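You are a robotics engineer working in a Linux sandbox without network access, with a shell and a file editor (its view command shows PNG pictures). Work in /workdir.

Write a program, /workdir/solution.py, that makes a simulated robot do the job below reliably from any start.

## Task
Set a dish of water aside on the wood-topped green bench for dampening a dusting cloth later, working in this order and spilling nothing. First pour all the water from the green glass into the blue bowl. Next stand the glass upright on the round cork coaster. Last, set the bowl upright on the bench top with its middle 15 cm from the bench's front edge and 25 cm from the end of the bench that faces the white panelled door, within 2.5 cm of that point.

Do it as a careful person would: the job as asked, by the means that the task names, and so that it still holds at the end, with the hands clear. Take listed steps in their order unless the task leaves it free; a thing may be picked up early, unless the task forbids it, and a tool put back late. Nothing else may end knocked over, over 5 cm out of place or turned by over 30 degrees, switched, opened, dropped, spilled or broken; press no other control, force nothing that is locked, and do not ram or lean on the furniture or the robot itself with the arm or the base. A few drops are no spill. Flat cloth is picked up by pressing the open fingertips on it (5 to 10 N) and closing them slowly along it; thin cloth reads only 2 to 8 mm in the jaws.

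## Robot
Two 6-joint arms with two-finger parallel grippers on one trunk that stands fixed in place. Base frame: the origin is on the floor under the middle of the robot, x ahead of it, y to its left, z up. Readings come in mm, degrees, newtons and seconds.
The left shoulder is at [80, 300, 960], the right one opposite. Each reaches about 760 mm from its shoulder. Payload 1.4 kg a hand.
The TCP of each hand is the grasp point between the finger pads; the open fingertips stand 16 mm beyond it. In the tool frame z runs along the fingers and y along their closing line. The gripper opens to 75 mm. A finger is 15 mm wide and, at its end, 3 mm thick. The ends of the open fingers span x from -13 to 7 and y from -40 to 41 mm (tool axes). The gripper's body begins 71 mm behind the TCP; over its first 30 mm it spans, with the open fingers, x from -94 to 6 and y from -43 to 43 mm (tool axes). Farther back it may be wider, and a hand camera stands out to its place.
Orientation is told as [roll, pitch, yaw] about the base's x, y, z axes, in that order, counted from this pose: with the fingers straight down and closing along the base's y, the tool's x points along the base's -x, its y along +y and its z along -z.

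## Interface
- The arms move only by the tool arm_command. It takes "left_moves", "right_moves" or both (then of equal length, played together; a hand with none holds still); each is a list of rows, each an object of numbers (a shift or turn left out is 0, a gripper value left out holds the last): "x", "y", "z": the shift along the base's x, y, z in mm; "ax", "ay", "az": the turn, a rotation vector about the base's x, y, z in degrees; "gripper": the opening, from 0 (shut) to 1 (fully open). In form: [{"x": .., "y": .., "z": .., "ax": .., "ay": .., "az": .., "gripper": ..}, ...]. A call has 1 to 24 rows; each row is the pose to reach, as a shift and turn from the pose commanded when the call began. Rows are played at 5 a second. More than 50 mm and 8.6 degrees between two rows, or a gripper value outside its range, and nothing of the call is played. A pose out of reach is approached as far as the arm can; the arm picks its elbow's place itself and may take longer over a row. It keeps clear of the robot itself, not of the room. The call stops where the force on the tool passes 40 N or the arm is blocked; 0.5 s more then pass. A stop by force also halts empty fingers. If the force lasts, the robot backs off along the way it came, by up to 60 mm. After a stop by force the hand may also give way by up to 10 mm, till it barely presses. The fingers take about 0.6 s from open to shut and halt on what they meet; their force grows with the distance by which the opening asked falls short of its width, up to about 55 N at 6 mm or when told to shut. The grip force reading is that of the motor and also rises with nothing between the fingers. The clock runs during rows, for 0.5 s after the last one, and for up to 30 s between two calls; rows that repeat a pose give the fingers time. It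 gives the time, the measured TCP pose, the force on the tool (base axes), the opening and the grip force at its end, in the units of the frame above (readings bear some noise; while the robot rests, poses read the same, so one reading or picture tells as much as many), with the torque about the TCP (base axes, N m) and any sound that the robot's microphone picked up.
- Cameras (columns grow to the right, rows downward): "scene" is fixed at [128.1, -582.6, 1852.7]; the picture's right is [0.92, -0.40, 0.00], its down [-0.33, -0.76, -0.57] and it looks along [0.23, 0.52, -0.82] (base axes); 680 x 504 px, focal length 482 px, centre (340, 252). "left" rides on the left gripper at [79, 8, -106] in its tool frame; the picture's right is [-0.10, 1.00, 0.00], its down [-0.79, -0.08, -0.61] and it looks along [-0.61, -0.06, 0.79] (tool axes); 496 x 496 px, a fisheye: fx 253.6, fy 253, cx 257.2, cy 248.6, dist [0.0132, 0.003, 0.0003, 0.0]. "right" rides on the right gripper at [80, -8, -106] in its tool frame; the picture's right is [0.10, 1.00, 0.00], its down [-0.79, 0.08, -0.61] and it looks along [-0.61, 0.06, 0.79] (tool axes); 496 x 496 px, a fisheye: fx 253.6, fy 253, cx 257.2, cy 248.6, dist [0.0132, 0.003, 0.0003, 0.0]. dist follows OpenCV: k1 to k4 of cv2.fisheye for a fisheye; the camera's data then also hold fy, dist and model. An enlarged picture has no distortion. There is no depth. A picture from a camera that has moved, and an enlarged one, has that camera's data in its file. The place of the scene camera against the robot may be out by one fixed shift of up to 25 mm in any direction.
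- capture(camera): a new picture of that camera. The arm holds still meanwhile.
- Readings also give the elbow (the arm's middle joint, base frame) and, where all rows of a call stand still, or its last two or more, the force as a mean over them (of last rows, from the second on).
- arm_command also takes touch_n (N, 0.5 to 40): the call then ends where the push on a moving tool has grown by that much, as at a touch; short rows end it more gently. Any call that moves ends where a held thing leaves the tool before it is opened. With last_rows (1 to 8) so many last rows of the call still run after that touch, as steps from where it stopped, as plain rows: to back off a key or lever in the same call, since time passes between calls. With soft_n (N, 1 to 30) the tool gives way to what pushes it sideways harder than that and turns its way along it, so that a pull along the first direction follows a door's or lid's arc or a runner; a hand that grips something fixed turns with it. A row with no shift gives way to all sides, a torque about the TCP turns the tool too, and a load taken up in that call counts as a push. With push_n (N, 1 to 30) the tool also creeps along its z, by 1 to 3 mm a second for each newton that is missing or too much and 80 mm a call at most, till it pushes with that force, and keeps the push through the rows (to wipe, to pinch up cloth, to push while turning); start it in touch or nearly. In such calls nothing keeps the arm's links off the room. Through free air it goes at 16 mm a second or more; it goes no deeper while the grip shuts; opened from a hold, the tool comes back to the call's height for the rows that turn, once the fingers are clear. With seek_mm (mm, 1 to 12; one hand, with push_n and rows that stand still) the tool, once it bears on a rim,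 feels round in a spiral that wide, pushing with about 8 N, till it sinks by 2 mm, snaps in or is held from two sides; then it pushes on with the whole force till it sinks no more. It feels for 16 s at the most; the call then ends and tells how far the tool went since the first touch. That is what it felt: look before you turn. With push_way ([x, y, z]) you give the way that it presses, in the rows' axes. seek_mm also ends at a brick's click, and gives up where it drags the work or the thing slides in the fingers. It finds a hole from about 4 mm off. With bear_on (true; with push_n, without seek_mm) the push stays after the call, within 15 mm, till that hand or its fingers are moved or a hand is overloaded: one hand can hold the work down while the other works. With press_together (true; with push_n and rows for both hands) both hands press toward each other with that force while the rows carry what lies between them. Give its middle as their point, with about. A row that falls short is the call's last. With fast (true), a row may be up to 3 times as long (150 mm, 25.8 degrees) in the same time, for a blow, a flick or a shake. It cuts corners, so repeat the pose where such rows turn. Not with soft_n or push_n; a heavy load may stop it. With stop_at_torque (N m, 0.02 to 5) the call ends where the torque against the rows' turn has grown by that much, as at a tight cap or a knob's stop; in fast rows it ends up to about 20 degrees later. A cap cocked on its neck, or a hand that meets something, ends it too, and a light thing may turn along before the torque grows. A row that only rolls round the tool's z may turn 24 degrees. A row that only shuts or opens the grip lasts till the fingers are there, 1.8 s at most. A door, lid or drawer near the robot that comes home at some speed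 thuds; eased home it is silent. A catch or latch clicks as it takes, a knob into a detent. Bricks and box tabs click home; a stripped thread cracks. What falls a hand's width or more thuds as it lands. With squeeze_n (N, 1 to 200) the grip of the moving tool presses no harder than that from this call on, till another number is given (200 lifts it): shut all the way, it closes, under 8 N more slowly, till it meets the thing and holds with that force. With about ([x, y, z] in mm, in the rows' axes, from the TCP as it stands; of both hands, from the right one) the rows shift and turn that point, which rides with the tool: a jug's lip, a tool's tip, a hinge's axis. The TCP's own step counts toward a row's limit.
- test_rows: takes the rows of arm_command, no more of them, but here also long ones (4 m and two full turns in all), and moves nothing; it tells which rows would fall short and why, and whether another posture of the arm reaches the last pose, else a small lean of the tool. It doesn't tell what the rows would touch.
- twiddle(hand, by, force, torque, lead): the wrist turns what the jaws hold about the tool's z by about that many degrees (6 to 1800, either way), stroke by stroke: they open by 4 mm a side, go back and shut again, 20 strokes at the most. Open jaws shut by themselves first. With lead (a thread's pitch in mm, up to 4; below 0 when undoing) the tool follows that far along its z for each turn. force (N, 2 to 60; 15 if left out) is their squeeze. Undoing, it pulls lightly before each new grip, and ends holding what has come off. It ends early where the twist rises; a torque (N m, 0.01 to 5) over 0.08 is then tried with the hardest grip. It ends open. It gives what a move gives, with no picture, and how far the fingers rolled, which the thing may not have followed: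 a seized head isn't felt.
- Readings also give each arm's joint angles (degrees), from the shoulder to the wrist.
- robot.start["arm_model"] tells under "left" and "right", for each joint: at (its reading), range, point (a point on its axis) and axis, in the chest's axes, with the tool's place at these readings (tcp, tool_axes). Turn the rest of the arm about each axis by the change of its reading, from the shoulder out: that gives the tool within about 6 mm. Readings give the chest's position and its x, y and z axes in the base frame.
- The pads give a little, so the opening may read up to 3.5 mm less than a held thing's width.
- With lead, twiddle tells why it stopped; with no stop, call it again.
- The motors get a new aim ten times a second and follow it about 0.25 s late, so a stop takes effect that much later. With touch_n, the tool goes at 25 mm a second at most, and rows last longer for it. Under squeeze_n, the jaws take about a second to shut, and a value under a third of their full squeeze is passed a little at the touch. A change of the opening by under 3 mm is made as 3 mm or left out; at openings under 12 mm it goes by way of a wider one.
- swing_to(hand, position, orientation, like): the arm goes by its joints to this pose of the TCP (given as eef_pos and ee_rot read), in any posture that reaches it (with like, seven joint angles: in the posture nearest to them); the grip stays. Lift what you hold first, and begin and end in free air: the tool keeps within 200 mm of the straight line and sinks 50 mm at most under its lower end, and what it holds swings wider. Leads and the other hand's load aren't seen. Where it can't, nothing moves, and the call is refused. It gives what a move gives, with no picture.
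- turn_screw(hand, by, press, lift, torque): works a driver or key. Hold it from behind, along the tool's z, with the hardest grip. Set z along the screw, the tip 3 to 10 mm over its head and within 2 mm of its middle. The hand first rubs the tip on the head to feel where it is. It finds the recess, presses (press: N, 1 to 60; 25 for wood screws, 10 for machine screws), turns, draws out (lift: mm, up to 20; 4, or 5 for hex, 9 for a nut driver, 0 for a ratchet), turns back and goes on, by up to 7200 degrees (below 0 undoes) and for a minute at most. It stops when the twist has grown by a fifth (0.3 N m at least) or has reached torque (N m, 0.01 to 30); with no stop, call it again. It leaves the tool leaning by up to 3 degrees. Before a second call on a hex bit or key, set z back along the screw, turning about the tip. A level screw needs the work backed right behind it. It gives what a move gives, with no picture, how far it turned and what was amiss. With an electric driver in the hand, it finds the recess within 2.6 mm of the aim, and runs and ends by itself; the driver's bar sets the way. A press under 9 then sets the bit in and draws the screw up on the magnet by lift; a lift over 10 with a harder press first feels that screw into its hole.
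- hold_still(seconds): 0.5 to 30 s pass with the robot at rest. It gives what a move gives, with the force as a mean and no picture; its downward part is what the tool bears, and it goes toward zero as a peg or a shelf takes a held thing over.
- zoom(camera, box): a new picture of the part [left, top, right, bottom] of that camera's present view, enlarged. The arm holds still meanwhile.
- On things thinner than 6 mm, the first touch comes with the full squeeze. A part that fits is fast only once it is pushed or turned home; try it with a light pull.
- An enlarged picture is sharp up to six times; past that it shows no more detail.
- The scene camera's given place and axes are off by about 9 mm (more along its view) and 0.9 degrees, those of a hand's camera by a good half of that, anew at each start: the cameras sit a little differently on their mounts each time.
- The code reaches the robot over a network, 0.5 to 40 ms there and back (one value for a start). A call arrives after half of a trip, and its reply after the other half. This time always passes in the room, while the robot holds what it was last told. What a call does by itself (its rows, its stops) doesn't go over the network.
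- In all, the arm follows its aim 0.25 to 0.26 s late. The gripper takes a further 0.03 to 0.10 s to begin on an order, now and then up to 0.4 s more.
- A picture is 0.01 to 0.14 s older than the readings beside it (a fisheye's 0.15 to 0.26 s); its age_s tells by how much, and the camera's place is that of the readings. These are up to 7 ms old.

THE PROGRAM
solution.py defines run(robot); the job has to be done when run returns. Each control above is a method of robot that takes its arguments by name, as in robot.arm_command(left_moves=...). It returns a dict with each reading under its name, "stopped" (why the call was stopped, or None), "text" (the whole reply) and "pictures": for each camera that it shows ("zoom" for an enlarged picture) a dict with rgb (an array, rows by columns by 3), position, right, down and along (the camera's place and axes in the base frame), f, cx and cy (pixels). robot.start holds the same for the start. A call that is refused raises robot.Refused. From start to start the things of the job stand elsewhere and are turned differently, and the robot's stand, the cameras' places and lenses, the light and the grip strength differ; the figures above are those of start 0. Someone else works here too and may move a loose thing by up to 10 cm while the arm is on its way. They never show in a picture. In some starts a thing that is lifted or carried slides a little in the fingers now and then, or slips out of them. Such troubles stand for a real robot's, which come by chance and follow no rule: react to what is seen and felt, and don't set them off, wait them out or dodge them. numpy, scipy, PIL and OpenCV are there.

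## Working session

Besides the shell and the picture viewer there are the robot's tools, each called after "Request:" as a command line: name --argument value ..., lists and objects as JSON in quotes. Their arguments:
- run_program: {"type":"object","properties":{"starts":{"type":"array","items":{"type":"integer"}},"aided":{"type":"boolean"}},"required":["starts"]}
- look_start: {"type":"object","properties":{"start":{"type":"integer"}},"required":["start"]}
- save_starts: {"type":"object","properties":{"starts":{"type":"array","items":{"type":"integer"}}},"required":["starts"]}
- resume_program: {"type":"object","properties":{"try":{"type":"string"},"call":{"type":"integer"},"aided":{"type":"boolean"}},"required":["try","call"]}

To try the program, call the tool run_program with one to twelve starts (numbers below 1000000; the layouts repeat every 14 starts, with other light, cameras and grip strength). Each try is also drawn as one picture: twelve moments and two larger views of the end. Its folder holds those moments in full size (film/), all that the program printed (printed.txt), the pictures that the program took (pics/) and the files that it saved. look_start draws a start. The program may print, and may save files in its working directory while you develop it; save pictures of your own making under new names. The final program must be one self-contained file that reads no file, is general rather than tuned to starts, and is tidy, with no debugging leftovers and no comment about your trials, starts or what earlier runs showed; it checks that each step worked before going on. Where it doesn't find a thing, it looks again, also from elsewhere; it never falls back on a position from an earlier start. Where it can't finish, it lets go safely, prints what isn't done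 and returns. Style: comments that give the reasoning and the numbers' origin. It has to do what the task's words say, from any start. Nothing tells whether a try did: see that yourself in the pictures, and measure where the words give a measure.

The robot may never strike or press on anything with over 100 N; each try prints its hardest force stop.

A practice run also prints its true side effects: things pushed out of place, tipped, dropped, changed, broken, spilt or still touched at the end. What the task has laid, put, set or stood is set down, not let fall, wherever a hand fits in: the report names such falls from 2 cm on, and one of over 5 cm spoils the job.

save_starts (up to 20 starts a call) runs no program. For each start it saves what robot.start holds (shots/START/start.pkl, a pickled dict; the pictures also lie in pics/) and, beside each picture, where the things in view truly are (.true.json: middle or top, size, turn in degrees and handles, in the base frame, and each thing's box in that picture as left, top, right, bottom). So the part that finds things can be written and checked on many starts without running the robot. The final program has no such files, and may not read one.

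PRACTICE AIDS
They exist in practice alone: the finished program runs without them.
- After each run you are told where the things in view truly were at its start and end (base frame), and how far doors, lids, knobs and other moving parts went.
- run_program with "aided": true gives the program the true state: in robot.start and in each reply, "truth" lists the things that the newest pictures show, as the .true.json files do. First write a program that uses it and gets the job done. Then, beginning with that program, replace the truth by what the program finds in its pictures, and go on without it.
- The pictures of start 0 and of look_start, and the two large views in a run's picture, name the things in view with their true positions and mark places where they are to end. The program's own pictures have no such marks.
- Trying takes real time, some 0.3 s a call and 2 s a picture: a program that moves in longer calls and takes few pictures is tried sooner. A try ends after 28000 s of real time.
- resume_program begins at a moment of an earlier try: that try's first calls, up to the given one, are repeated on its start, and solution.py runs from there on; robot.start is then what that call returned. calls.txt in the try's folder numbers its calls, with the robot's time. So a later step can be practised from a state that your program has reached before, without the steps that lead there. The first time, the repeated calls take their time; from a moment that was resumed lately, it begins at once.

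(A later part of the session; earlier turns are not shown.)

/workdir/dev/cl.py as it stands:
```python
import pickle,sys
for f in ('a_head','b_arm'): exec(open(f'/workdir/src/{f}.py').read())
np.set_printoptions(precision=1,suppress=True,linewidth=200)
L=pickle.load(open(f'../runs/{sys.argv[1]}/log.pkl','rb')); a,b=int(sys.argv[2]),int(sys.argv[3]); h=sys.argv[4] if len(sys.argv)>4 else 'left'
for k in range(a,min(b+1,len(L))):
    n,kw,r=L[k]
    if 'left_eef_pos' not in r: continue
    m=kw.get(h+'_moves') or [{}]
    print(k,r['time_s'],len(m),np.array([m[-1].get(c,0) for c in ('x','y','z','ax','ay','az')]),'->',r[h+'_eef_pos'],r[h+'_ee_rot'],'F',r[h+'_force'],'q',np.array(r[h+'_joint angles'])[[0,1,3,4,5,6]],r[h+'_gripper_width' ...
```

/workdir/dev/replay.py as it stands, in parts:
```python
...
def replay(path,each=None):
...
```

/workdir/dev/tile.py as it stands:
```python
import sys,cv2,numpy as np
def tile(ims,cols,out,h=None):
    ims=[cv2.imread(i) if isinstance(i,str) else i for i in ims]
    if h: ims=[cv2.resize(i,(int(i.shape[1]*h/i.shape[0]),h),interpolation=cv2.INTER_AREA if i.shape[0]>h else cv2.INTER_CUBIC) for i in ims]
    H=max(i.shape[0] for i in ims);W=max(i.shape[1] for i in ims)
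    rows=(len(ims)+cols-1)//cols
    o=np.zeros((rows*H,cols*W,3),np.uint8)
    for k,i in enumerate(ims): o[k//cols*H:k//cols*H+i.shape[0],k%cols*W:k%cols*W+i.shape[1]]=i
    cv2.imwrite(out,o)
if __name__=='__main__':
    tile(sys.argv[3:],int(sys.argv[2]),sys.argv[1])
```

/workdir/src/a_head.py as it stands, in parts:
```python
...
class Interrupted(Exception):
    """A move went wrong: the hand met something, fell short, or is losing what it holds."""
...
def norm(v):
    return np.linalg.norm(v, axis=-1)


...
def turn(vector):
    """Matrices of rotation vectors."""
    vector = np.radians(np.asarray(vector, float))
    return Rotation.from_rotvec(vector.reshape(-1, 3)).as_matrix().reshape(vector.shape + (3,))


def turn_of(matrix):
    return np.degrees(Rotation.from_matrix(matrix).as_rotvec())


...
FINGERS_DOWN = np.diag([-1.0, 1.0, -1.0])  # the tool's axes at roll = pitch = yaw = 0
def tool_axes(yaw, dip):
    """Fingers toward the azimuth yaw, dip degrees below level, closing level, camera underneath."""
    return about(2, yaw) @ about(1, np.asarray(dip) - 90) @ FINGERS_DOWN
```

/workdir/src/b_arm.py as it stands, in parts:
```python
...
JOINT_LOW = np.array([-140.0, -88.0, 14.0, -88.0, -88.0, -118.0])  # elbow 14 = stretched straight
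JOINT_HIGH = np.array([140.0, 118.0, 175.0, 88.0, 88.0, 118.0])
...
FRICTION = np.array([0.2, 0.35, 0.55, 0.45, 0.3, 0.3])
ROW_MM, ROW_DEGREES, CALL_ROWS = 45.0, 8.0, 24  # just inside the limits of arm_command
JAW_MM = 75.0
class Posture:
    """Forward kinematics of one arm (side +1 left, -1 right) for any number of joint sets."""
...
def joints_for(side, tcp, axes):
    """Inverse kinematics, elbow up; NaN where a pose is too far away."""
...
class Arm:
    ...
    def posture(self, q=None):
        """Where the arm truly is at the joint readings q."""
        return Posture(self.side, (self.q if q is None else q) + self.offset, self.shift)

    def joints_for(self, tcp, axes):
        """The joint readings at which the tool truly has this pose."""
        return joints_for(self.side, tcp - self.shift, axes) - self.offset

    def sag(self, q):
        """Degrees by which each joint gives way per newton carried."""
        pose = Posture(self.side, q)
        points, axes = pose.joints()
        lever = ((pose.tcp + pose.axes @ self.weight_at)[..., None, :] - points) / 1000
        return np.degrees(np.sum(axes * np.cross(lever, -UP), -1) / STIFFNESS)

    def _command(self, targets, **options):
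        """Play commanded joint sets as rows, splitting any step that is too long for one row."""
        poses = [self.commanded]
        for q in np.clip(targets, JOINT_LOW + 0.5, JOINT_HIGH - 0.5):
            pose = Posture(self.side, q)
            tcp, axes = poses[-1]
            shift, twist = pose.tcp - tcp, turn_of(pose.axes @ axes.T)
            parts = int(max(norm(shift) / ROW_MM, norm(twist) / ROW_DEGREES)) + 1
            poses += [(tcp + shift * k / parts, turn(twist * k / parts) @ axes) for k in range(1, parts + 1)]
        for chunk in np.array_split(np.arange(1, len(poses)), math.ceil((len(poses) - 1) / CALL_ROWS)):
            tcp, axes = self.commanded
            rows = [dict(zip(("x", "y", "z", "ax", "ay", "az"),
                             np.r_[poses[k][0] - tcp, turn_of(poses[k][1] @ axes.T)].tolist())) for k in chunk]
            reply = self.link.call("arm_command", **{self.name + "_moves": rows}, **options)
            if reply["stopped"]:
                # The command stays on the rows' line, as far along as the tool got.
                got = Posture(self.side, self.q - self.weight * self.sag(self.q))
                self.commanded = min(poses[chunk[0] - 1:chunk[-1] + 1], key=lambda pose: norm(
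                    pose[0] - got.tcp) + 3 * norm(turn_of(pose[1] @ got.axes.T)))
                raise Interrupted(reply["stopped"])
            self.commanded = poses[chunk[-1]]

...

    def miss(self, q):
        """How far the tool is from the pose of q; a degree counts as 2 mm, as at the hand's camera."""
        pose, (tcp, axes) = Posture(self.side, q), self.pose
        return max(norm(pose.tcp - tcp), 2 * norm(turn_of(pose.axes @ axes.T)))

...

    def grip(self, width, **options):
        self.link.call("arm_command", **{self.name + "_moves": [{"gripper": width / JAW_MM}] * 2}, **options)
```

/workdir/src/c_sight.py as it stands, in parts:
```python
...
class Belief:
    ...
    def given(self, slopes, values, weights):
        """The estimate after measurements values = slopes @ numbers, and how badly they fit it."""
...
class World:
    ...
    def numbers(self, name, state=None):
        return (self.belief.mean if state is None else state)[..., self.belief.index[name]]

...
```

Request:
resume_program --try "009_start1" --call 34 --aided true

```text
start 1: the program ran to its end; ended at 138 s after 51 calls; force stops 0; side effects: glass is still touched; picture: runs/018_start1/film.png
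truly, at the start (base frame, mm): water glass middle [691.0, 61.0, 965.0], turned -132.0 degrees; stoneware bowl middle [543.0, -2.0, 931.0], turned 98.0 degrees; cork coaster middle [559.0, 257.0, 903.0], turned -109.0 degrees; utility bench top top [767.0, 380.0, 900.0], turned -90.0 degrees; empty can middle [542.0, 390.0, 961.0], turned -110.0 degrees; utility bench nut cupboard door middle [489.0, 379.0, 475.0], turned to 0.0 degrees (shut 0.0, open 100.0); utility bench cleaning cupboard door middle [489.0, -180.0, 475.0], turned to 0.0 degrees (shut 0.0, open 100.0)
truly, at the end (base frame, mm): water glass middle [673.0, 66.0, 990.0], turned -131.0 degrees; stoneware bowl middle [543.0, -2.0, 931.0], turned 98.0 degrees; cork coaster middle [559.0, 257.0, 903.0], turned -109.0 degrees; utility bench top top [767.0, 380.0, 900.0], turned -90.0 degrees; empty can middle [542.0, 390.0, 961.0], turned -110.0 degrees
truly, parts that move: utility bench nut cupboard door turns from 0 (shut) to 100 (open) degrees: 0 at the start, 0 to 0 on the way, 0 at the end; utility bench cleaning cupboard door turns from 0 (shut) to 100 (open) degrees: 0 at the start, 0 to 0 on the way, 0 at the end
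up STOP 25/-3.0/6.7 STOP 31/-5.4/8.9
down 25/-1.5/4.4 24/-1.9/4.0 26/-2.8/6.2 31/-1.4/2.8
upstill STOP STOP 26/-4.2/5.1 STOP
downstill 24/-0.6/3.3 24/-0.8/3.9 26/-1.5/2.7 33/-0.6/3.2
side 24/-0.8/3.1 24/-1.7/3.7 STOP 32/-0.8/3.4
back 24/-2.1/4.2 23/-4.7/5.9 31/-1.7/3.1 32/-2.7/2.8
updown 22/-1.9/3.9 23/-1.1/6.4 32/-0.9/4.4 30/-0.8/4.2
tiny 22/-1.4/2.8 22/-3.3/3.9 32/-1.5/3.9 30/-2.0/2.7
downup STOP 20/-4.7/6.7 STOP 25/-3.2/3.6
-tiny 24/-3.2/3.5 26/-2.0/5.4 31/-2.5/4.1 25/-2.5/4.0
```

```bash
cd /workdir; tail -22 runs/014_start1/calls.txt | head -8; tail -33 runs/016_start1/calls.txt | head -18; cd dev; for r in "009_start4 42 43" "009_start3 40 42" "009_start8 37 39" "008_start0 32 34"; do python3 cl.py $r | cut -c1-330; done; grep -h "take glass" ../runs/009_start[438]/printed.txt ../runs/008*/printed.txt
```

```text
32 51.5 s arm_command
33 51.5 s capture
34 53.2 s arm_command
35 56.4 s arm_command
36 57.6 s arm_command
37 59.0 s arm_command
38 62.1 s arm_command
39 62.9 s arm_command
34 53.2 s arm_command
35 53.2 s test_rows
36 55.0 s arm_command
37 55.7 s arm_command
38 56.5 s arm_command
39 57.2 s arm_command
40 58.2 s arm_command
41 60.4 s arm_command
42 61.4 s arm_command
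43 63.1 s arm_command
44 63.9 s arm_command
45 65.1 s arm_command
46 66.1 s arm_command
47 67.8 s arm_command
48 68.6 s arm_command
49 69.3 s arm_command
50 70.1 s arm_command
51 71.0 s arm_command
42 59.3 2 [0 0 0 0 0 0] -> [671.6, 107.6, 1022.6] [8.0, -88.2, -27.5] F [-1.9, 1.5, 1.0] q [ 16.8  35.1  92.4 -35.7  87.3  -0.3] 66.5  [([678.0, 111.0, 965.0], 0)]
43 61.9 10 [ 1.6 -0.8 63.1 -1.8 -5.9 -0.2] -> [673.6, 107.3, 1039.0] [5.9, -87.6, -25.3] F [3.1, -0.5, -3.9] q [ 16.8  34.   89.6 -31.2  87.5  -0.4] 66.5  [([679.0, 111.0, 979.0], 1)]
41 62.1 2 [0 0 0 0 0 0] -> [460.5, 452.1, 1013.8] [27.3, -82.6, -5.6] F [-0.1, 0.6, 0.1] q [-19.6  -8.1 144.6 -39.9  92.2  -3.2] 64.7  [([466.0, 450.0, 965.0], 1)]
42 64.7 10 [ 5.4  1.4 51.6  2.1 -5.1 -0.3] -> [461.2, 452.3, 1037.8] [29.3, -82.9, -7.7] F [0.2, -0.1, -4.3] q [-19.6 -11.1 141.1 -33.8  92.1  -3.3] 64.7  [([467.0, 450.0, 988.0], 1)]
38 53.6 2 [0 0 0 0 0 0] -> [500.1, 395.5, 1012.5] [30.4, -86.1, -19.7] F [1.7, 0.7, -0.4] q [-12.8  -1.6 142.8 -47.8  88.   -2.1] 65.5  [([501.0, 396.0, 965.0], 0)]
39 56.2 10 [ 4.4  1.5 52.   1.3 -5.3  0.1] -> [500.7, 395.6, 1034.8] [33.4, -86.2, -22.6] F [-0.8, -0.3, -2.5] q [-12.7  -4.8 139.9 -41.9  88.1  -2.2] 65.5  [([502.0, 396.0, 986.0], 1)]
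33 53.0 2 [0 0 0 0 0 0] -> [543.4, 77.5, 975.9] [-4.7, -67.1, -15.3] F [-1.9, 0.3, 0.0] q [ 26.   17.1 110.7 -14.9  95.2   4.2] 63.9  [([541.0, 76.0, 965.0], 0)]
34 55.5 10 [ 6.3 -2.8 46.4 -2.  -3.7  0.2] -> [542.3, 77.9, 992.3] [-4.1, -66.2, -15.8] F [0.9, -0.8, -2.8] q [ 26.   15.8 107.6  -9.5  95.3   4.2] 63.9  [([540.0, 77.0, 980.0], 1)]
15 take glass dip 10 spin 20 merit 118 [-0. -0. -1.] 2
15 take glass dip 5 spin -20 merit 96 [-0. -0. -1.] 2
15 take glass dip 5 spin 10 merit 110 [-0. -0. -1.] 2
15 take glass dip 22 spin -20 merit 114 [-0. -0. -1.] 1
```

```bash
cd /workdir; (cat src/a_head.py src/b_arm.py; cat <<'E'
np.set_printoptions(precision=1,suppress=True,linewidth=200)
def run(robot):
    def call(rows):
        return robot.arm_command(left_moves=[dict(z=float(h),ax=-.34*a,ay=-.94*a) for h,a in rows])
    r=call([(-10*k,-k) for k in range(1,7)]); h=65
    while h<140:
        r=call([(-3,-.3)]); h+=3
        if r['stopped']: break
        last=r
    print('stop at',h,'lag',h-10+(last['left_eef_pos'][2]-1022.6),r['stopped'])
    print(r['time_s'],r['left_eef_pos'],r['left_joint angles'])
    r=robot.swing_to(hand='left',position=r['left_eef_pos'],orientation=r['left_ee_rot'],like=r['left_joint angles'])
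    print(r['time_s'],r['left_eef_pos'],r['left_joint angles'],r['text'][-300:])
    r=robot.arm_command(left_moves=[dict(gripper=1)]*3)
    print(r['time_s'],r['left_eef_pos'],r['left_joint angles'])
E
) > solution.py
```

```text
(no output)
```

Request:
resume_program --try "009_start4" --call 42 --aided true

```text
start 4: the program ran to its end; ended at 76 s after 20 calls; force stops 0; side effects: none; picture: runs/019_start4/film.png
truly, at the start (base frame, mm): water glass middle [678.0, 111.0, 965.0], turned 96.0 degrees; stoneware bowl middle [576.0, -154.0, 931.0], turned -163.0 degrees; cork coaster middle [814.0, 300.0, 903.0], turned 35.0 degrees; utility bench top top [767.0, 280.0, 900.0], turned -90.0 degrees; empty can middle [600.0, 340.0, 961.0], turned -110.0 degrees; pecan middle [581.0, 665.0, 913.0], turned -99.0 degrees; utility bench cleaning cupboard door middle [489.0, -280.0, 475.0], turned to 0.0 degrees (shut 0.0, open 100.0); utility bench nut cupboard door middle [489.0, 279.0, 475.0], turned to 0.0 degrees (shut 0.0, open 100.0); pecan middle [618.0, 661.0, 913.0], turned -90.0 degrees; pecan middle [656.0, 663.0, 913.0], turned -95.0 degrees
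truly, at the end (base frame, mm): water glass middle [683.0, 110.0, 965.0], turned 96.0 degrees; stoneware bowl middle [576.0, -154.0, 931.0], turned -163.0 degrees; cork coaster middle [814.0, 300.0, 903.0], turned 35.0 degrees; utility bench top top [767.0, 280.0, 900.0], turned -90.0 degrees; empty can middle [600.0, 340.0, 961.0], turned -110.0 degrees; can press ram middle [874.0, 450.0, 957.0], slid to -0.0 (shut -1.0, open 107.0)
truly, parts that move: utility bench cleaning cupboard door turns from 0 (shut) to 100 (open) degrees: 0 at the start, 0 to 0 on the way, 0 at the end; utility bench nut cupboard door turns from 0 (shut) to 100 (open) degrees: 0 at the start, 0 to 0 on the way, 0 at the end; can press ram slides from -1 (shut) to 107 (open) mm: -0 at the start, -0 to -0 on the way, -0 at the end
stop at 116 lag 102.5 stopped in row 1 (left hand): the arm was blocked; the commanded pose is now the measured one
74.2 [690.3, 100.1, 1025.3] [17.0, 40.7, 0.0, 89.5, -45.3, 87.4, -0.4]
74.9 [690.4, 100.5, 1025.6] [16.9, 40.7, 0.0, 89.5, -45.3, 87.4, -0.4] 1]
right_torque: [0.0, 0.0, 0.01]
right_gripper_width: 75.0
right_gripper_force: 0.2
right_joint angles: [-33.7, 12.7, 0.0, 76.6, 38.3, 57.4, -22.4]
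right_elbow: [125.0, -342.8, 1217.9]
chest position: [0.1, -0.1, 960.0]
chest axes: [[1.0, 0.0, 0.0], [0.0, 1.0, 0.0], [0.0, 0.0, 1.0]]
stops so far: 1
76.2 [690.3, 100.5, 1025.5] [16.9, 40.7, 0.0, 89.5, -45.3, 87.4, -0.4]
```

```bash
cd /workdir/dev; cat replay.py r3.py rp.py; cat mock.py m2.py
```

```text
import pickle,sys,time
for f in ('a_head','b_arm','c_sight'): exec(open(f'/workdir/src/{f}.py').read())
from tile import tile
np.set_printoptions(precision=1,suppress=True,linewidth=200)
NAMES={'glass':'water glass','bowl':'stoneware bowl','can':'empty can','coaster':'cork coaster'}
class Fake:
    def __init__(s,log): s.start=log[0][2]; s.reply=None
    def capture(s,camera): return s.reply
def drawing(world,view,pic,k=2):
    im=cv2.resize(pic['rgb'][...,::-1].copy(),None,fx=k,fy=k)
    d=cv2.resize(world.depths(view,None),None,fx=k,fy=k,interpolation=cv2.INTER_NEAREST)
    im[cv2.Canny((d<5e3).astype(np.uint8)*255,50,100)>0]=(255,0,255)
    for body,rays,normals,off,pts in world.edges.values():
        for u,r in zip(view.pixels(rays),off): cv2.circle(im,tuple(((u+.5)*k-.5).round().astype(int)),2,(0,255,0) if abs(r)<1 else (0,0,255),-1)
    return im
def replay(path,each=None):
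    log=pickle.load(open(path,'rb')); robot=Fake(log); link=Link(robot); arms=[Arm(link,'left'),Arm(link,'right')]; world=World(link,arms)
    T={}
    for n,kw,r in log:
        for t in r.get('truth') or []: T[t['name']]=t
    study=world.study
    def spy(view): world.view=view; study(view)
    world.study=spy
    robot.reply=robot.start; world.look('scene')
    if each: each(world,T,'scene',robot.start['pictures']['scene'])
    for n,kw,r in log[1:]:
        if 'left_eef_pos' in r: link.readings=r
        if n=='capture':
            robot.reply=r; world.look(kw['camera'])
            if each: each(world,T,kw['camera'],r['pictures'][kw['camera']])
    return world,T
def report(world,T,cam,pic=None):
    top=T['utility bench top']['top'] if 'utility bench top' in T else [667,430]
    b=world.numbers('bench'); line=f'{cam:5s} bench {b-[top[0]-287,top[1]-860,0]} {int(world.end_known)}'
    for t in world.things:
        e=world.foot(t)[:2]-T[NAMES[t.name]]['centre'][:2]
        line+=f' {t.name}{"+" if t.seen else "!" if t.missed else "-"}'+(str(e) if t.known else '')
    print(line)
if __name__=='__main__':
    for st in sys.argv[1:]:
        ims=[]
        def each(world,T,cam,pic):
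            report(world,T,cam); ims.append(drawing(world,world.view,pic))
        t=time.time(); world,T=replay(f'/workdir/runs/006_start{st}/log.pkl',each); print('time',time.time()-t)
        for h in('left','right'): print(h,world.numbers(h),world.numbers(h+' camera'))
        tile([ims[i] for i in (0,2,5,9)],2,'/workdir/tmp/a.png',h=750)
from replay import *
import sys
orig=World.search
rec=[]
def search(self,view,thing,prior):
    self.debug=None; kn=thing.known; r=orig(self,view,thing,prior)
    if self.debug is not None: rec.append((thing.name,view.camera,kn,self.debug))
    return r
World.search=search
for st in sys.argv[1:]:
    k=[0]
    def each(world,T,cam,pic):
        E={t.name:world.foot(t)[:2]-T[NAMES[t.name]]['centre'][:2] for t in world.things if t.known}
        m=np.median(list(E.values()),0)
        for name,c,kn,(feet,score,share) in rec:
            d=norm(feet[:,:2]-m-T[NAMES[name]]['centre'][:2]); near=d<20; far=d>45; j=np.argmax(score*far); b=np.argmax(score)
            print('S',st,k[0],cam,name,int(kn),'true %.2f share %.2f false %.2f share %.2f at %d best %d err %.1f'%(score[near].max(initial=-1),share[np.argmin(d)],score[j],share[j],d[j],d[b],norm(E[name]-m) if name in E else -1))
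        rec.clear(); k[0]+=1
    world,T=replay(f'/workdir/runs/006_start{st}/log.pkl',each)
    top=T['utility bench top']['top']; m=np.mean([world.foot(t)[:2]-T[NAMES[t.name]]['centre'][:2] for t in world.things],0)
    print('G',st,m,'bench',world.numbers('bench')-[top[0]-290+m[0],top[1]-860+m[1],0],[world.foot(t)[:2]-T[NAMES[t.name]]['centre'][:2]-m for t in world.things])
"""perception-only replay: rp.py RUN call call ... -> tmp/a.png"""
import pickle,sys,time,os
for f in ('a_head','b_arm','c_sight','d_plan'): exec(open(f'/workdir/src/{f}.py').read())
from tile import tile
np.set_printoptions(precision=1,suppress=True,linewidth=200)
NAMES={'glass':'water glass','bowl':'stoneware bowl','can':'empty can','coaster':'cork coaster'}
class Fake:
    def __init__(s,log): s.start=log[0][2]; s.queue=[]
    def capture(s,camera): return s.queue.pop(0)
def drawing(world,view,pic,k=2):
    im=cv2.resize(pic['rgb'][...,::-1].copy(),None,fx=k,fy=k)
    d=cv2.resize(world.depths(view,None),None,fx=k,fy=k,interpolation=cv2.INTER_NEAREST)
    im[cv2.Canny((d<5e3).astype(np.uint8)*255,50,100)>0]=(255,0,255)
    for body,rays,normals,off,pts in world.edges.values():
        for u,n,r in zip(view.pixels(rays),view.pixels(rays+normals*np.nan_to_num(off)[:,None]/view.focus[0]) if len(rays) else [],off):
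            f=lambda u:tuple(((u+.5)*k-.5).round().astype(int))
            cv2.circle(im,f(u),2,(0,255,0) if abs(r)<1 else (0,0,255),-1); cv2.line(im,f(u),f(n),(0,255,255),1)
    return im
def replay(run,each=None,upto=1e9):
    log=pickle.load(open(f'/workdir/runs/{run}/log.pkl','rb')); robot=Fake(log); link=Link(robot); arms=[Arm(link,'left'),Arm(link,'right')]; world=World(link,arms)
    T={}; study=world.study; state={}
    def spy(view):
        study(view); k=state['k']; state['k']+=1
        for t in log[k][2].get('truth') or []: T[t['name']]=t
        if each: each(k,world,T,view,log[k][2]['pictures'][view.camera])
    world.study=spy; k=1
    while k<min(len(log),upto+1):
        n,kw,r=log[k]
        if n=='capture':
            j=k
            while j<len(log) and log[j][0]=='capture' and log[j][1]['camera'] not in [log[i][1]['camera'] for i in range(k,j)]: j+=1
            robot.queue=[log[i][2] for i in range(k,j)]; state['k']=k; world.look(*[log[i][1]['camera'] for i in range(k,j)]); k=j; continue
        if 'left_eef_pos' in r:
            link.readings=r
            for a in arms:
                g=[m.get('gripper') for m in kw.get(a.name+'_moves',[])]; t=world.glass if a.side>0 else world.bowl
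                if g and g[0]==0: world.attach(t,a,0.)
                if g and g[0]==1 and t.holder: world.detach(t)
        k+=1
    return world,T
def line(k,w,T,view):
    out=f'{k} {view.camera[:3]}'
    for t in w.things:
        if not t.known: out+=f' {t.name[:3]}?'; continue
        f,ax=w.frame(t); out+=f' {t.name[:3]}{"+" if t.seen else "!" if t.missed else "-"}'
        U=T.get(NAMES[t.name])
        out+=str(f+ax[:,2]*{'glass':65,'bowl':31,'can':61,'coaster':3}[t.name]-U['centre'] if U else f.round()).replace('  ',' ').replace('[ ','[')
        if t.holder:
            g=Grip(t.holder,t,*w.own_pose(t)); out+=' H(h %.1f dip %.1f z %.1f tilt %.1f w %.1f)'%(-g.foot@g.rest[:,2],g.dip,f[2]-900,angle_between(ax[:,2],UP),t.holder.width)
    return out
if __name__=='__main__':
    ks=[int(a) for a in sys.argv[2:]]; ims=[]
    def each(k,w,T,view,pic):
        if k in ks: ims.append(drawing(w,view,pic))
        if not ks or min(ks)-4<=k: print(line(k,w,T,view))
    replay(sys.argv[1],each,max(ks) if ks else 1e9)
    if ims: tile(ims,2,'/workdir/tmp/a.png',h=800)
import pickle,sys,time
for f in ('a_head','b_arm','c_sight','d_plan'): exec(open(f'/workdir/src/{f}.py').read())
np.set_printoptions(precision=1,suppress=True,linewidth=200)
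LAY=[((541,76),(403,-113),(613,265),(450,311),(617,380)),((691,61),(543,-2),(559,257),(542,390),(767,380)),((377,123),(445,-15),(614,307),(450,330),(617,430)),((466,451),(499,61),(749,375),(500,575),(667,430)),((678,111),(576,-154),(814,300),(600,340),(767,280)),((441,124),(448,-25),(596,338),(377,390),(617,380)),((443,70),(474,-108),(579,219),(388,390),(617,380)),((439,242),(446,-119),(611,170),(450,444),(617,380)),((501,396),(480,46),(626,533),(450,560),(617,480)),((510,307),(454,151),(698,429),(500,568),(667,480)),((430,264),(496,111),(726,269),(500,493),(667,430)),((676,105),(540,-113),(808,206),(600,307),(767,380)),((512,271),(613,-19),(784,256),(600,485),(767,380)),((388,299),(483,55),(630,332),(450,530),(617,380))]
START=pickle.load(open('/workdir/shots/0/start.pkl','rb'))
class Fake:
    start=START
def setq(arm,q):
    m=arm.side; r=dict(arm.link.readings); r[arm.name+'_joint angles']=[-m*q[0],q[1],0,q[2],q[3],m*q[4]+90,-m*q[5]]; arm.link.readings=r
def cam_q(side,cam,yaw,dip,roll=0):
    R=tool_axes(yaw,dip)@about(2,roll); return joints_for(side,np.array(cam)-R@[79,8*side,-106],R)
def put(w,t,p):
    t.known=True; t.holder=None; t.rest=np.eye(3); w.belief.reset(t.name,[p[0],p[1],p[2] if len(p)>2 else 900,0,0],STANDING_FOUND)
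def make(k,shift=(0,0,0)):
    link=Link(Fake); arms=[Arm(link,'left'),Arm(link,'right')]; w=World(link,arms); L=LAY[k]
    w.belief.reset('bench',(L[4][0]-290,L[4][1]-860,0),(1,1,1))
    for t,p in zip((w.glass,w.bowl,w.coaster,w.can),L): put(w,t,p)
    for a in arms: a.shift=np.array(shift,float); w.belief.mean[w.belief.index[a.name][6:]]=shift
    setq(arms[0],cam_q(1,(215,290,1215),-22,50)); setq(arms[1],cam_q(-1,(215,-300,1215),8,50))
    return w,arms,Planner(w)
if __name__=='__main__':
    for k in range(14):
        w,(l,r),p=make(k,(float(sys.argv[1]),0,0)); t=time.time(); print('L',k)
        for g in side_grips(l,w.glass):
            a=p.stands(g,w.foot(w.glass)); b=p.pours(g); C=w.ground(w.foot(w.coaster)); 
            for off in (0,6,12,18):
                c=p.stands(g,C-off*heading(azimuth_of(C-[60,300,0])))
                if c: break
            f=lambda a:'%4.0f %4.0f %3.0f'%(a[0][0],a[0][1],np.degrees(np.arcsin(-a[0][2][0]))) if a else '-'*13
            print('  dip %2.0f pick %s | pour %s | place %s off %d'%(g.dip,f(a),np.array(b[0]).round() if b else None,f(c),off))
from mock import *
for k in range(14):
    w,(l,r),p=make(k); t=time.time(); out=''
    for a,y in ((l,800),(r,100),(l,450),(r,450)):
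        q=p.views(a,w.on_bench(200,y))[0]; legs=p.free_route(a,q); setq(a,q); P=a.posture(); out+=' %s %.0f/%.0f %d'%(P.tcp.round(),azimuth_of(P.axes[:,2]),np.degrees(np.arcsin(-P.axes[2,2])),len(legs or []))
    p.blind=False
    print(k,out,[round(p.pours(g)[0][0]) if p.pours(g) else None for g in side_grips(l,w.glass)])
```

```bash
cd /workdir/dev; cat > dz.py <<'E'
from replay import *
for st in sys.argv[1:]:
    world,T=replay(f'/workdir/runs/006_start{st}/log.pkl')
    out=''
    for h,side in (('left',1),('right',-1)):
        n=world.numbers(h); a=world.arms[h]
        for tcp,yaw,dip in (((690,60*side,1004),-20*side,5),((480,200*side,980),-10*side,22),((480,200*side,950),-10*side,65)):
            q=a.joints_for(np.array(tcp,float),tool_axes(yaw,dip)); d=Posture(side,q).tcp-tcp
            out+=' %s'%d.round()
        out+=' |'
    print(st,out,world.numbers('left')[:6])
E
(OMP_NUM_THREADS=1 python3 dz.py 1 2 3 4 5 6 > ../tmp/a.txt &  OMP_NUM_THREADS=1 python3 dz.py 7 8 9 10 12 13 > ../tmp/b.txt; wait); cat ../tmp/a.txt ../tmp/b.txt
```

```text
1  [-17.  -1.  34.] [-10.  -2.  29.] [ 3. -5. 14.] | [ 8.  1. -7.] [ 6.  1. -8.] [ 3. -0. -3.] | [ 0.1  0.4  0.2  6.1  0.4 -0.8]
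2  [0. 0. 5.] [ 2. -3.  4.] [ 4. -4.  1.] | [-4. -2. 15.] [ 0. -2. 12.] [ 6. -1.  5.] | [-0.8 -0.1  0.4  1.   3.2  2.1]
3  [ 2.  6. 15.] [ 5.  6. 15.] [11.  4.  7.] | [ 8.  5. -2.] [ 8.  6. -2.] [ 8.  6. -2.] | [-0.1 -0.4  0.3  3.1 -1.8 -2.9]
4  [-8. -2. 15.] [-4. -1. 13.] [ 2. -2.  6.] | [-5.  5. 10.] [-1.  2.  7.] [3. 3. 2.] | [ 0.5  0.1  0.   2.8 -1.3 -0.1]
5  [-4.  1.  6.] [-1.  0.  5.] [ 1. -0.  2.] | [-6. -1. 12.] [-3.  1.  9.] [1. 2. 4.] | [-0.1 -0.1  0.1  1.4  2.   0.3]
6  [-10.  -4.  22.] [-3. -2. 19.] [ 5. -4.  9.] | [2. 3. 5.] [4. 2. 3.] [5. 2. 2.] | [ 0.9  0.1  0.3  4.  -1.9  1.6]
7  [-10.  -3.  12.] [-7. -3. 11.] [-3. -4.  5.] | [-4.  0.  6.] [-3. -1.  3.] [-1. -0.  2.] | [ 0.2 -0.1  0.2  2.4  0.3 -1.2]
8  [-3. -1.  8.] [-1. -1.  7.] [ 2. -1.  3.] | [-12.   9.  25.] [-5.  7. 21.] [ 4.  9. 10.] | [ 0.2 -0.   0.3  1.4 -0.3 -1.6]
9  [ 3.  1. -6.] [ 2.  2. -5.] [-0.  2. -2.] | [ 3.  2. -6.] [ 2.  1. -6.] [-1.  0. -2.] | [ 0.1 -0.2  0.2 -1.1 -0.  -1.8]
10  [ 8. -2. -3.] [ 9. -1. -2.] [ 8. -1. -2.] | [-1. -1. 14.] [ 2.  0. 11.] [7. 1. 5.] | [ 0.4 -0.4  0.3 -0.3  0.2 -0.5]
12  [-9.  1. 11.] [-6.  1. 11.] [-1. -0.  4.] | [-1. -1.  2.] [-1.  1. -1.] [-1.  1.  0.] | [-0.  -0.4  0.2  2.7  0.9 -4.4]
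13  [8. 7. 0.] [8. 6. 1.] [ 9.  6. -0.] | [ 1.  4. 21.] [ 6.  5. 17.] [12.  6.  9.] | [-0.3 -0.3 -0.1  0.8  0.6 -3.5]
```

```bash
cd /workdir; python3 - <<'E'
p='src/b_arm.py'; s=open(p).read()
old=s[s.index("    def _command(self"):s.index("    def miss(self")]
new='''    def _call(self, name, **arguments):
        stopped = self.link.call(name, **arguments)["stopped"]
        if stopped:
            # The robot has moved its command to where the tool was then, so a load has sunk
            # since, and may have come to rest on something.
            self.commanded, self.trim, self.weight = None, np.zeros(6), 0.7 * self.weight
            raise Interrupted(stopped)

    def _swing(self, q):
        """Rows count from the commanded pose; where that is not known, an absolute move sets it."""
        pose = Posture(self.side, q)
        angles = Rotation.from_matrix(pose.axes @ FINGERS_DOWN).as_euler("xyz", degrees=True)
        try:
            self._call("swing_to", hand=self.name, position=pose.tcp.tolist(), orientation=angles.tolist(),
                       like=list(self.link.readings[self.name + "_joint angles"]))
            self.commanded = pose.tcp, pose.axes
        except self.link.robot.Refused:
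            self.commanded = self.pose

    def _command(self, targets):
        """Play commanded joint sets as rows, splitting any step that is too long for one row."""
        targets = np.clip(targets, JOINT_LOW + 0.5, JOINT_HIGH - 0.5)
        if self.commanded is None:
            self._swing(targets[0])
        poses = [self.commanded]
        for q in targets:
            pose = Posture(self.side, q)
            tcp, axes = poses[-1]
            shift, twist = pose.tcp - tcp, turn_of(pose.axes @ axes.T)
            parts = int(max(norm(shift) / ROW_MM, norm(twist) / ROW_DEGREES)) + 1
            poses += [(tcp + shift * k / parts, turn(twist * k / parts) @ axes) for k in range(1, parts + 1)]
        for chunk in np.array_split(np.arange(1, len(poses)), math.ceil((len(poses) - 1) / CALL_ROWS)):
            tcp, axes = self.commanded
            rows = [dict(zip(("x", "y", "z", "ax", "ay", "az"),
                             np.r_[poses[k][0] - tcp, turn_of(poses[k][1] @ axes.T)].tolist())) for k in chunk]
            self._call("arm_command", **{self.name + "_moves": rows})
            self.commanded = poses[chunk[-1]]

    def play(self, rows, weight=None):
        """Follow joint sets, one a row, with the weight borne changing evenly to the one given."""
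        rows = np.asarray(rows, float)
        weights = np.linspace(self.weight, self.weight if weight is None else weight, len(rows) + 1)[1:]
        sags = weights[:, None] * self.sag(rows)
        aims = rows - sags - self.trim
        lead, leads = np.zeros(6), []  # each joint is led by its friction while it moves
        for step in np.diff(np.vstack([self.q, rows]), axis=0):
            lead = np.clip(lead + 4 * step, -FRICTION, FRICTION)
            leads.append(lead)
        targets = aims + leads
        for piece in np.array_split(np.arange(len(rows)), math.ceil(len(rows) / (CALL_ROWS - 3))):
            last = piece[-1]
            # At the end the lead comes off, or the joint would creep on. But a call that ends with
            # the tool truly 80 mm off its command counts as blocked; where the sag comes near to
            # that, the arm is left to hang in its friction, which bears about half a newton.
            tail = [targets[last], aims[last]]
            if norm(Posture(self.side, aims[last]).tcp - self.posture(rows[last]).tcp) > 55:
                tail = [targets[last], targets[last], aims[last] + 0.7 * np.clip(sags[last], -FRICTION, FRICTION)]
            self.weight = weights[last]
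            self._command(np.vstack([targets[piece], tail]))

'''
s=s.replace(old,new)
s=s.replace('''    def grip(self, width, **options):
        self.link.call("arm_command", **{self.name + "_moves": [{"gripper": width / JAW_MM}] * 2}, **options)
''','''    def grip(self, width):
        self._call("arm_command", **{self.name + "_moves": [{"gripper": width / JAW_MM}] * 2})
''')
open(p,'w').write(s)
E
cd dev; grep -n "CHANGED\|INTERR" ../runs/009_start[348]/printed.txt ../runs/008*/printed.txt | cut -c1-200; sed -n '/stand glass/,$p' ../runs/009_start8/printed.txt | cut -c1-220
```

```text
../runs/009_start3/printed.txt:71:106 CHANGED the glass has moved
../runs/009_start3/printed.txt:75:109 CHANGED the glass has moved
../runs/009_start3/printed.txt:97:138 CHANGED the glass has moved
../runs/009_start3/printed.txt:101:141 CHANGED the glass has moved
../runs/009_start3/printed.txt:105:144 CHANGED the can has moved
../runs/009_start3/printed.txt:109:147 CHANGED the can has moved
../runs/009_start3/printed.txt:113:150 CHANGED the can has moved
../runs/009_start3/printed.txt:117:153 CHANGED the can has moved
../runs/009_start8/printed.txt:76:107 CHANGED the glass has moved
../runs/009_start8/printed.txt:80:110 CHANGED the glass has moved
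../runs/009_start8/printed.txt:90:120 CHANGED the bowl is gone from its place
../runs/009_start8/printed.txt:104:139 CHANGED the bowl is gone from its place
../runs/009_start8/printed.txt:118:159 CHANGED the bowl is gone from its place
../runs/009_start8/printed.txt:132:179 CHANGED the bowl is gone from its place
64 stand glass spin 50.0 [-0. -0. -1.] [0. 0. 0.] 1
65 go left miss 2.4 -> 2.4 w 2.60 width 65.3
67 look ('scene', 'left')  gla+[-1. -0.6 0.2] H(h 103.7 dip 8.3 z 20.2 tilt 0.6) bow+[-0.4 -2.1 -0. ] can+[2.1 -0.8 0. ] coa+[1.1 -2.9 -0.2]
68 go left miss 2.2 -> 2.2 w 2.60 width 65.3
70 look ('scene', 'left')  gla+[0.4 0.4 0.8] H(h 102.9 dip 8.6 z 25.8 tilt 1.3) bow+[-0.5 -2.1 -0. ] can+[2. -0.8 0. ] coa+[1.1 -2.9 -0.2]
71 go left miss 3.7 -> 3.7 w 2.60 width 65.3
73 look ('scene', 'left')  gla+[0.7 -0.8 0.4] H(h 103.1 dip 8.4 z 27.4 tilt 1.2) bow+[-0.5 -2.2 -0. ] can+[2. -0.7 -0. ] coa+[1.1 -2.9 -0.2]
74 go left miss 2.1 -> 2.1 w 2.60 width 65.3
76 look ('scene', 'left')  gla+[1.1 -1.1 0. ] H(h 103.9 dip 8.3 z 25.0 tilt 0.7) bow+[-0.4 -2.2 -0. ] can+[2. -0.7 0. ] coa+[1.1 -2.8 -0.2]
77 go left miss 5.3 -> 5.3 w 2.60 width 65.3
79 look ('scene', 'left')  gla+[0.6 -1.1 0.3] H(h 103.7 dip 8.2 z 30.3 tilt 0.9) bow+[-0.4 -2.2 -0. ] can+[2.1 -0.6 0. ] coa+[1.1 -2.7 -0.2]
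80 go left miss 3.4 -> 3.4 w 2.60 width 65.3
82 look ('scene', 'left')  gla+[0.7 -1.3 -0.8] H(h 104.5 dip 8.6 z 29.2 tilt 1.3) bow+[-0.3 -2.2 -0. ] can+[2.1 -0.6 -0. ] coa+[1.2 -2.7 -0.2]
83 go left miss 2.2 -> 2.2 w 2.60 width 65.3
86 go left miss 5.3 -> 1.6 w 2.16 width 65.3
87 down [ 1.5  2.5 -1.5] 65.3
90 go left miss 5.7 -> 5.7 w 0.00 width 75.0
92 go left miss 1.4 -> 1.4 w 0.00 width 75.0
93 go left miss 3.5 -> 3.5 w 0.00 width 75.0
95 look_at left  gla+[0.8 -1.3 -0.5] bow+[-0.1 -1.4 -0. ] can+[1.8 0.3 -0. ] coa+[0.9 -1.7 -0.3]
95 placed glass [1.9 0.4 0. ]
95 take bowl dip 36 spin 20 merit 91 [-0. -0. -1.] 1
96 go right miss 2.0 -> 2.0 w 0.00 width 75.0
98 look ('scene', 'right')  gla+[0.3 -1.3 -0.5] bow+[0.3 -1.5 -0. ] can+[1.3 0.2 0. ] coa+[0.5 -1.5 -0.3]
99 go right miss 2.5 -> 2.5 w 0.00 width 75.0
101 look ('scene', 'right')  gla+[-0.1 -1.4 -0.5] bow+[0.5 -1.5 -0. ] can+[1. -0. 0.] coa+[0.2 -1.5 -0.3]
102 go right miss 1.5 -> 1.5 w 0.00 width 75.0
104 look ('scene', 'right')  gla+[-0.1 -1.5 -0.5] bow+[0.4 -1.4 -0. ] can+[1.1 0. 0. ] coa+[0.3 -1.5 -0.3]
105 go right miss 1.9 -> 1.9 w 0.00 width 75.0
107 look ('scene', 'right')  gla+[18.6 26.9 -0.5] bow+[0.4 -1.3 -0. ] can+[1.2 0. 0. ] coa+[0.4 -1.5 -0.3]
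107 CHANGED the glass has moved
107 take bowl dip 36 spin 20 merit 91 [-0. -0. -1.] 1
108 go right miss 2.1 -> 2.1 w 0.00 width 75.0
110 look ('scene', 'right')  gla+[0. -2.4 -0.5] bow+[0.2 -1.2 -0. ] can+[1.2 0. 0. ] coa+[0.5 -1.6 -0.3]
110 CHANGED the glass has moved
110 take bowl dip 36 spin 20 merit 92 [-0. -0. -1.] 1
111 go right miss 1.6 -> 1.6 w 0.00 width 75.0
113 look ('scene', 'right')  gla+[-0. -2.4 -0.5] bow+[0.1 -1.2 -0. ] can+[1.3 0. 0. ] coa+[0.5 -1.6 -0.3]
114 go right miss 1.8 -> 1.8 w 0.00 width 75.0
116 go right miss 2.9 -> 0.8 w 0.00 width 75.0
117 look ('right',)  gla+[0.1 -2.5 -0.5] bow+[0.1 -1.1 -0. ] can-[1.3 0. 0. ] coa-[0.6 -1.6 -0.3]
118 go right miss 0.9 -> 0.9 w 0.00 width 75.0
119 go right miss 0.8 -> 0.8 w 0.00 width 75.0
120 look ('right',)  gla-[0.1 -2.5 -0.5] bow![0.1 -1.1 0. ] can-[1.3 0. 0. ] coa-[0.6 -1.6 -0.3]
120 CHANGED the bowl is gone from its place
121 go left miss 1.4 -> 1.4 w 0.00 width 75.0
123 look_at left  gla+[-0. -2.2 -0.5] bow+[0.1 -1.2 -0. ] can+[1.3 0.1 0. ] coa+[0.5 -1.5 -0.3]
123 take bowl dip 36 spin 20 merit 92 [-0. -0. -1.] 1
124 go right miss 7.9 -> 7.9 w 0.00 width 75.0
126 look ('scene', 'right')  gla+[-0.1 -2.2 -0.5] bow+[0.1 -1.2 -0. ] can+[1.3 0.1 0. ] coa+[0.6 -1.6 -0.3]
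127 go right miss 6.1 -> 6.1 w 0.00 width 75.0
129 look ('scene', 'right')  gla+[-0.1 -2.3 -0.5] bow+[0.1 -1.1 -0. ] can+[1.3 0. 0. ] coa+[0.5 -1.6 -0.3]
131 go right miss 4.9 -> 1.9 w 0.00 width 75.0
134 go right miss 3.9 -> 0.8 w 0.00 width 75.0
135 look ('right',)  gla+[-0.1 -2.3 -0.5] bow+[0.1 -1.1 -0. ] can-[1.2 0. 0. ] coa-[0.5 -1.6 -0.3]
136 go right miss 0.7 -> 0.7 w 0.00 width 75.0
138 go right miss 2.1 -> 2.0 w 0.00 width 75.0
139 look ('right',)  gla-[-0.1 -2.3 -0.5] bow![0.1 -1.1 0. ] can-[1.2 0. 0. ] coa-[0.5 -1.6 -0.3]
139 CHANGED the bowl is gone from its place
140 go left miss 1.5 -> 1.5 w 0.00 width 75.0
142 look_at left  gla+[-0.1 -2.2 -0.5] bow+[0.1 -1.2 -0. ] can+[1.2 0. -0. ] coa+[0.5 -1.6 -0.3]
142 take bowl dip 36 spin 20 merit 92 [-0. -0. -1.] 1
144 go right miss 8.6 -> 2.0 w 0.00 width 75.0
146 look ('scene', 'right')  gla+[-0.1 -2.2 -0.5] bow+[0.1 -1.1 -0. ] can+[1.2 0. 0. ] coa+[0.5 -1.6 -0.3]
147 go right miss 0.5 -> 0.5 w 0.00 width 75.0
149 look ('scene', 'right')  gla+[-0.1 -2.2 -0.5] bow+[0.2 -1.1 -0. ] can+[1.3 -0.  0. ] coa+[0.6 -1.6 -0.3]
150 go right miss 0.8 -> 0.8 w 0.00 width 75.0
152 go right miss 5.7 -> 1.3 w 0.00 width 75.0
153 look ('right',)  gla+[-0.1 -2.2 -0.5] bow+[0.2 -1.1 -0. ] can-[1.3 -0.  0. ] coa-[0.6 -1.6 -0.3]
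154 go right miss 1.4 -> 1.4 w 0.00 width 75.0
158 go right miss 2.2 -> 1.6 w 0.00 width 75.0
159 look ('right',)  gla-[-0.1 -2.2 -0.5] bow![0.2 -1.1 0. ] can-[1.3 -0.  0. ] coa-[0.6 -1.6 -0.3]
159 CHANGED the bowl is gone from its place
160 go left miss 1.1 -> 1.1 w 0.00 width 75.0
162 look_at left  gla+[-0.1 -2.2 -0.5] bow+[0.2 -1.1 -0. ] can+[1.3 -0. -0. ] coa+[0.6 -1.6 -0.3]
162 take bowl dip 36 spin 20 merit 92 [-0. -0. -1.] 1
163 go right miss 6.6 -> 6.6 w 0.00 width 75.0
165 look ('scene', 'right')  gla+[-0.1 -2.2 -0.5] bow+[0.3 -1.1 -0. ] can+[1.3 -0.  0. ] coa+[0.6 -1.6 -0.3]
166 go right miss 5.1 -> 5.1 w 0.00 width 75.0
168 look ('scene', 'right')  gla+[-0.1 -2.2 -0.5] bow+[0.2 -1.1 -0. ] can+[1.3 -0.  0. ] coa+[0.6 -1.7 -0.3]
170 go right miss 4.8 -> 0.5 w 0.00 width 75.0
174 go right miss 4.5 -> 1.8 w 0.00 width 75.0
175 look ('right',)  gla+[-0.1 -2.2 -0.5] bow+[0.2 -1.1 -0. ] can-[1.3 -0.  0. ] coa-[0.6 -1.7 -0.3]
176 go right miss 1.5 -> 1.5 w 0.00 width 75.0
178 go right miss 3.4 -> 1.3 w 0.00 width 75.0
179 look ('right',)  gla+[-0.1 -2.2 -0.5] bow![0.2 -1.  0. ] can-[1.3 -0.  0. ] coa-[0.6 -1.7 -0.3]
179 CHANGED the bowl is gone from its place
181 go right miss 1.3 -> 1.3 w 0.00 width 75.0
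183 look_at right  gla+[-0. -2. -0.5] bow+[0.5 -0.9 -0. ] can+[1.4 0.1 -0. ] coa+[0.7 -1.5 -0.3]
183 take bowl dip 36 spin 20 merit 91 [-0. -0. -1.] 1
184 go right miss 1.9 -> 1.9 w 0.00 width 75.0
186 look ('scene', 'right')  gla+[0. -2. -0.5] bow+[0.7 -0.9 -0. ] can+[1.4 0. -0. ] coa+[0.7 -1.4 -0.3]
187 go right miss 0.5 -> 0.5 w 0.00 width 75.0
189 look ('scene', 'right')  gla+[0. -2. -0.5] bow+[0.7 -0.9 -0. ] can+[1.4 0. 0. ] coa+[0.8 -1.5 -0.3]
190 go right miss 1.7 -> 1.7 w 0.00 width 75.0
192 look ('scene', 'right')  gla+[-0. -2. -0.5] bow+[0.6 -0.9 -0. ] can+[1.4 0. 0. ] coa+[0.7 -1.5 -0.3]
194 go right miss 2.6 -> 1.0 w 0.00 width 75.0
195 go right miss 0.7 -> 0.7 w 0.00 width 75.0
196 look ('right',)  gla+[0. -2. -0.5] bow+[0.7 -0.8 -0. ] can-[1.4 0. 0. ] coa-[0.8 -1.5 -0.3]
197 go right miss 0.6 -> 0.6 w 0.00 width 75.0
198 go right miss 0.5 -> 0.5 w 0.00 width 75.0
199 look ('right',)  gla+[0. -2. -0.5] bow-[0.7 -0.8 0. ] can-[1.4 0. 0. ] coa-[0.8 -1.5 -0.3]
200 shut 7.8
201 lift miss 2.9 -> 2.9 w 3.70 7.8
203 look ('right', 'scene')  gla+[0. -2. -0.5] bow+[1.5 -0.6 0.3] H(h 48.1 dip 35.6 z 21.3 tilt 1.2) can+[1.4 0. -0. ] coa+[0.8 -1.5 -0.3]
203 stand bowl spin 0.0 [-0. -0. -1.] [0. 0. 0.] 1
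204 go right miss 4.1 -> 4.1 w 3.70 width 7.8
206 look ('scene', 'right')  gla+[0. -2. -0.5] bow+[0.8 -0.6 -0.2] H(h 47.9 dip 35.9 z 17.8 tilt 0.3) can+[1.4 -0.  0. ] coa+[0.8 -1.5 -0.3]
207 go right miss 3.2 -> 3.2 w 3.70 width 7.8
209 look ('scene', 'right')  gla+[-0. -2.1 -0.5] bow+[0.1 0. -0.5] H(h 47.6 dip 36.4 z 19.5 tilt 0.7) can+[1.4 -0.  0. ] coa+[0.8 -1.5 -0.3]
210 go right miss 1.4 -> 1.4 w 3.70 width 7.8
212 look ('scene', 'right')  gla+[-0. -2.1 -0.5] bow+[0.2 -2. -0.3] H(h 47.9 dip 36.3 z 20.7 tilt 0.7) can+[1.4 -0. -0. ] coa+[0.7 -1.5 -0.3]
213 go right miss 1.7 -> 1.7 w 3.70 width 7.8
214 go right miss 1.7 -> 1.7 w 3.70 width 7.8
215 down [-0.4 -1.1 -1.4] 7.8
218 go right miss 3.2 -> 3.2 w 0.00 width 74.8
220 go right miss 1.5 -> 1.5 w 0.00 width 74.8
222 look_at right  gla+[-0. -2.6 -0.5] bow+[0.2 -1.7 -0. ] can+[1.4 -0.5 -0. ] coa+[0.7 -2. -0.3]
222 placed bowl [ 0.4 -0.5  0. ]
Done: the water is in the bowl, the glass on the coaster and the bowl at its place.
cpu 70 pictures 111
```

```bash
cd /workdir/dev; OMP_NUM_THREADS=1 python3 rp.py 009_start8 106 107 120 179 | grep -E "^(10[67]|120|179) "
```

```text
106 sce gla+[-0.5 -2. -0.5] bow+[0.5 -1.5 -0. ] can+[1.1 -0.2 -0. ] coa+[0.4 -1.7 -0.3]
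107 rig gla+[19.6 26.4 -0.5] bow+[0.4 -1.5 -0. ] can+[1.2 -0.2 0. ] coa+[0.4 -1.7 -0.3]
120 rig gla-[0.2 -2.8 -0.5] bow![0.1 -1.2 0. ] can-[1.4 -0.1 0. ] coa-[0.6 -1.8 -0.3]
179 rig gla+[-0.1 -2.4 -0.5] bow![0.2 -1.1 0. ] can-[1.3 -0.2 0. ] coa-[0.6 -1.8 -0.3]
```

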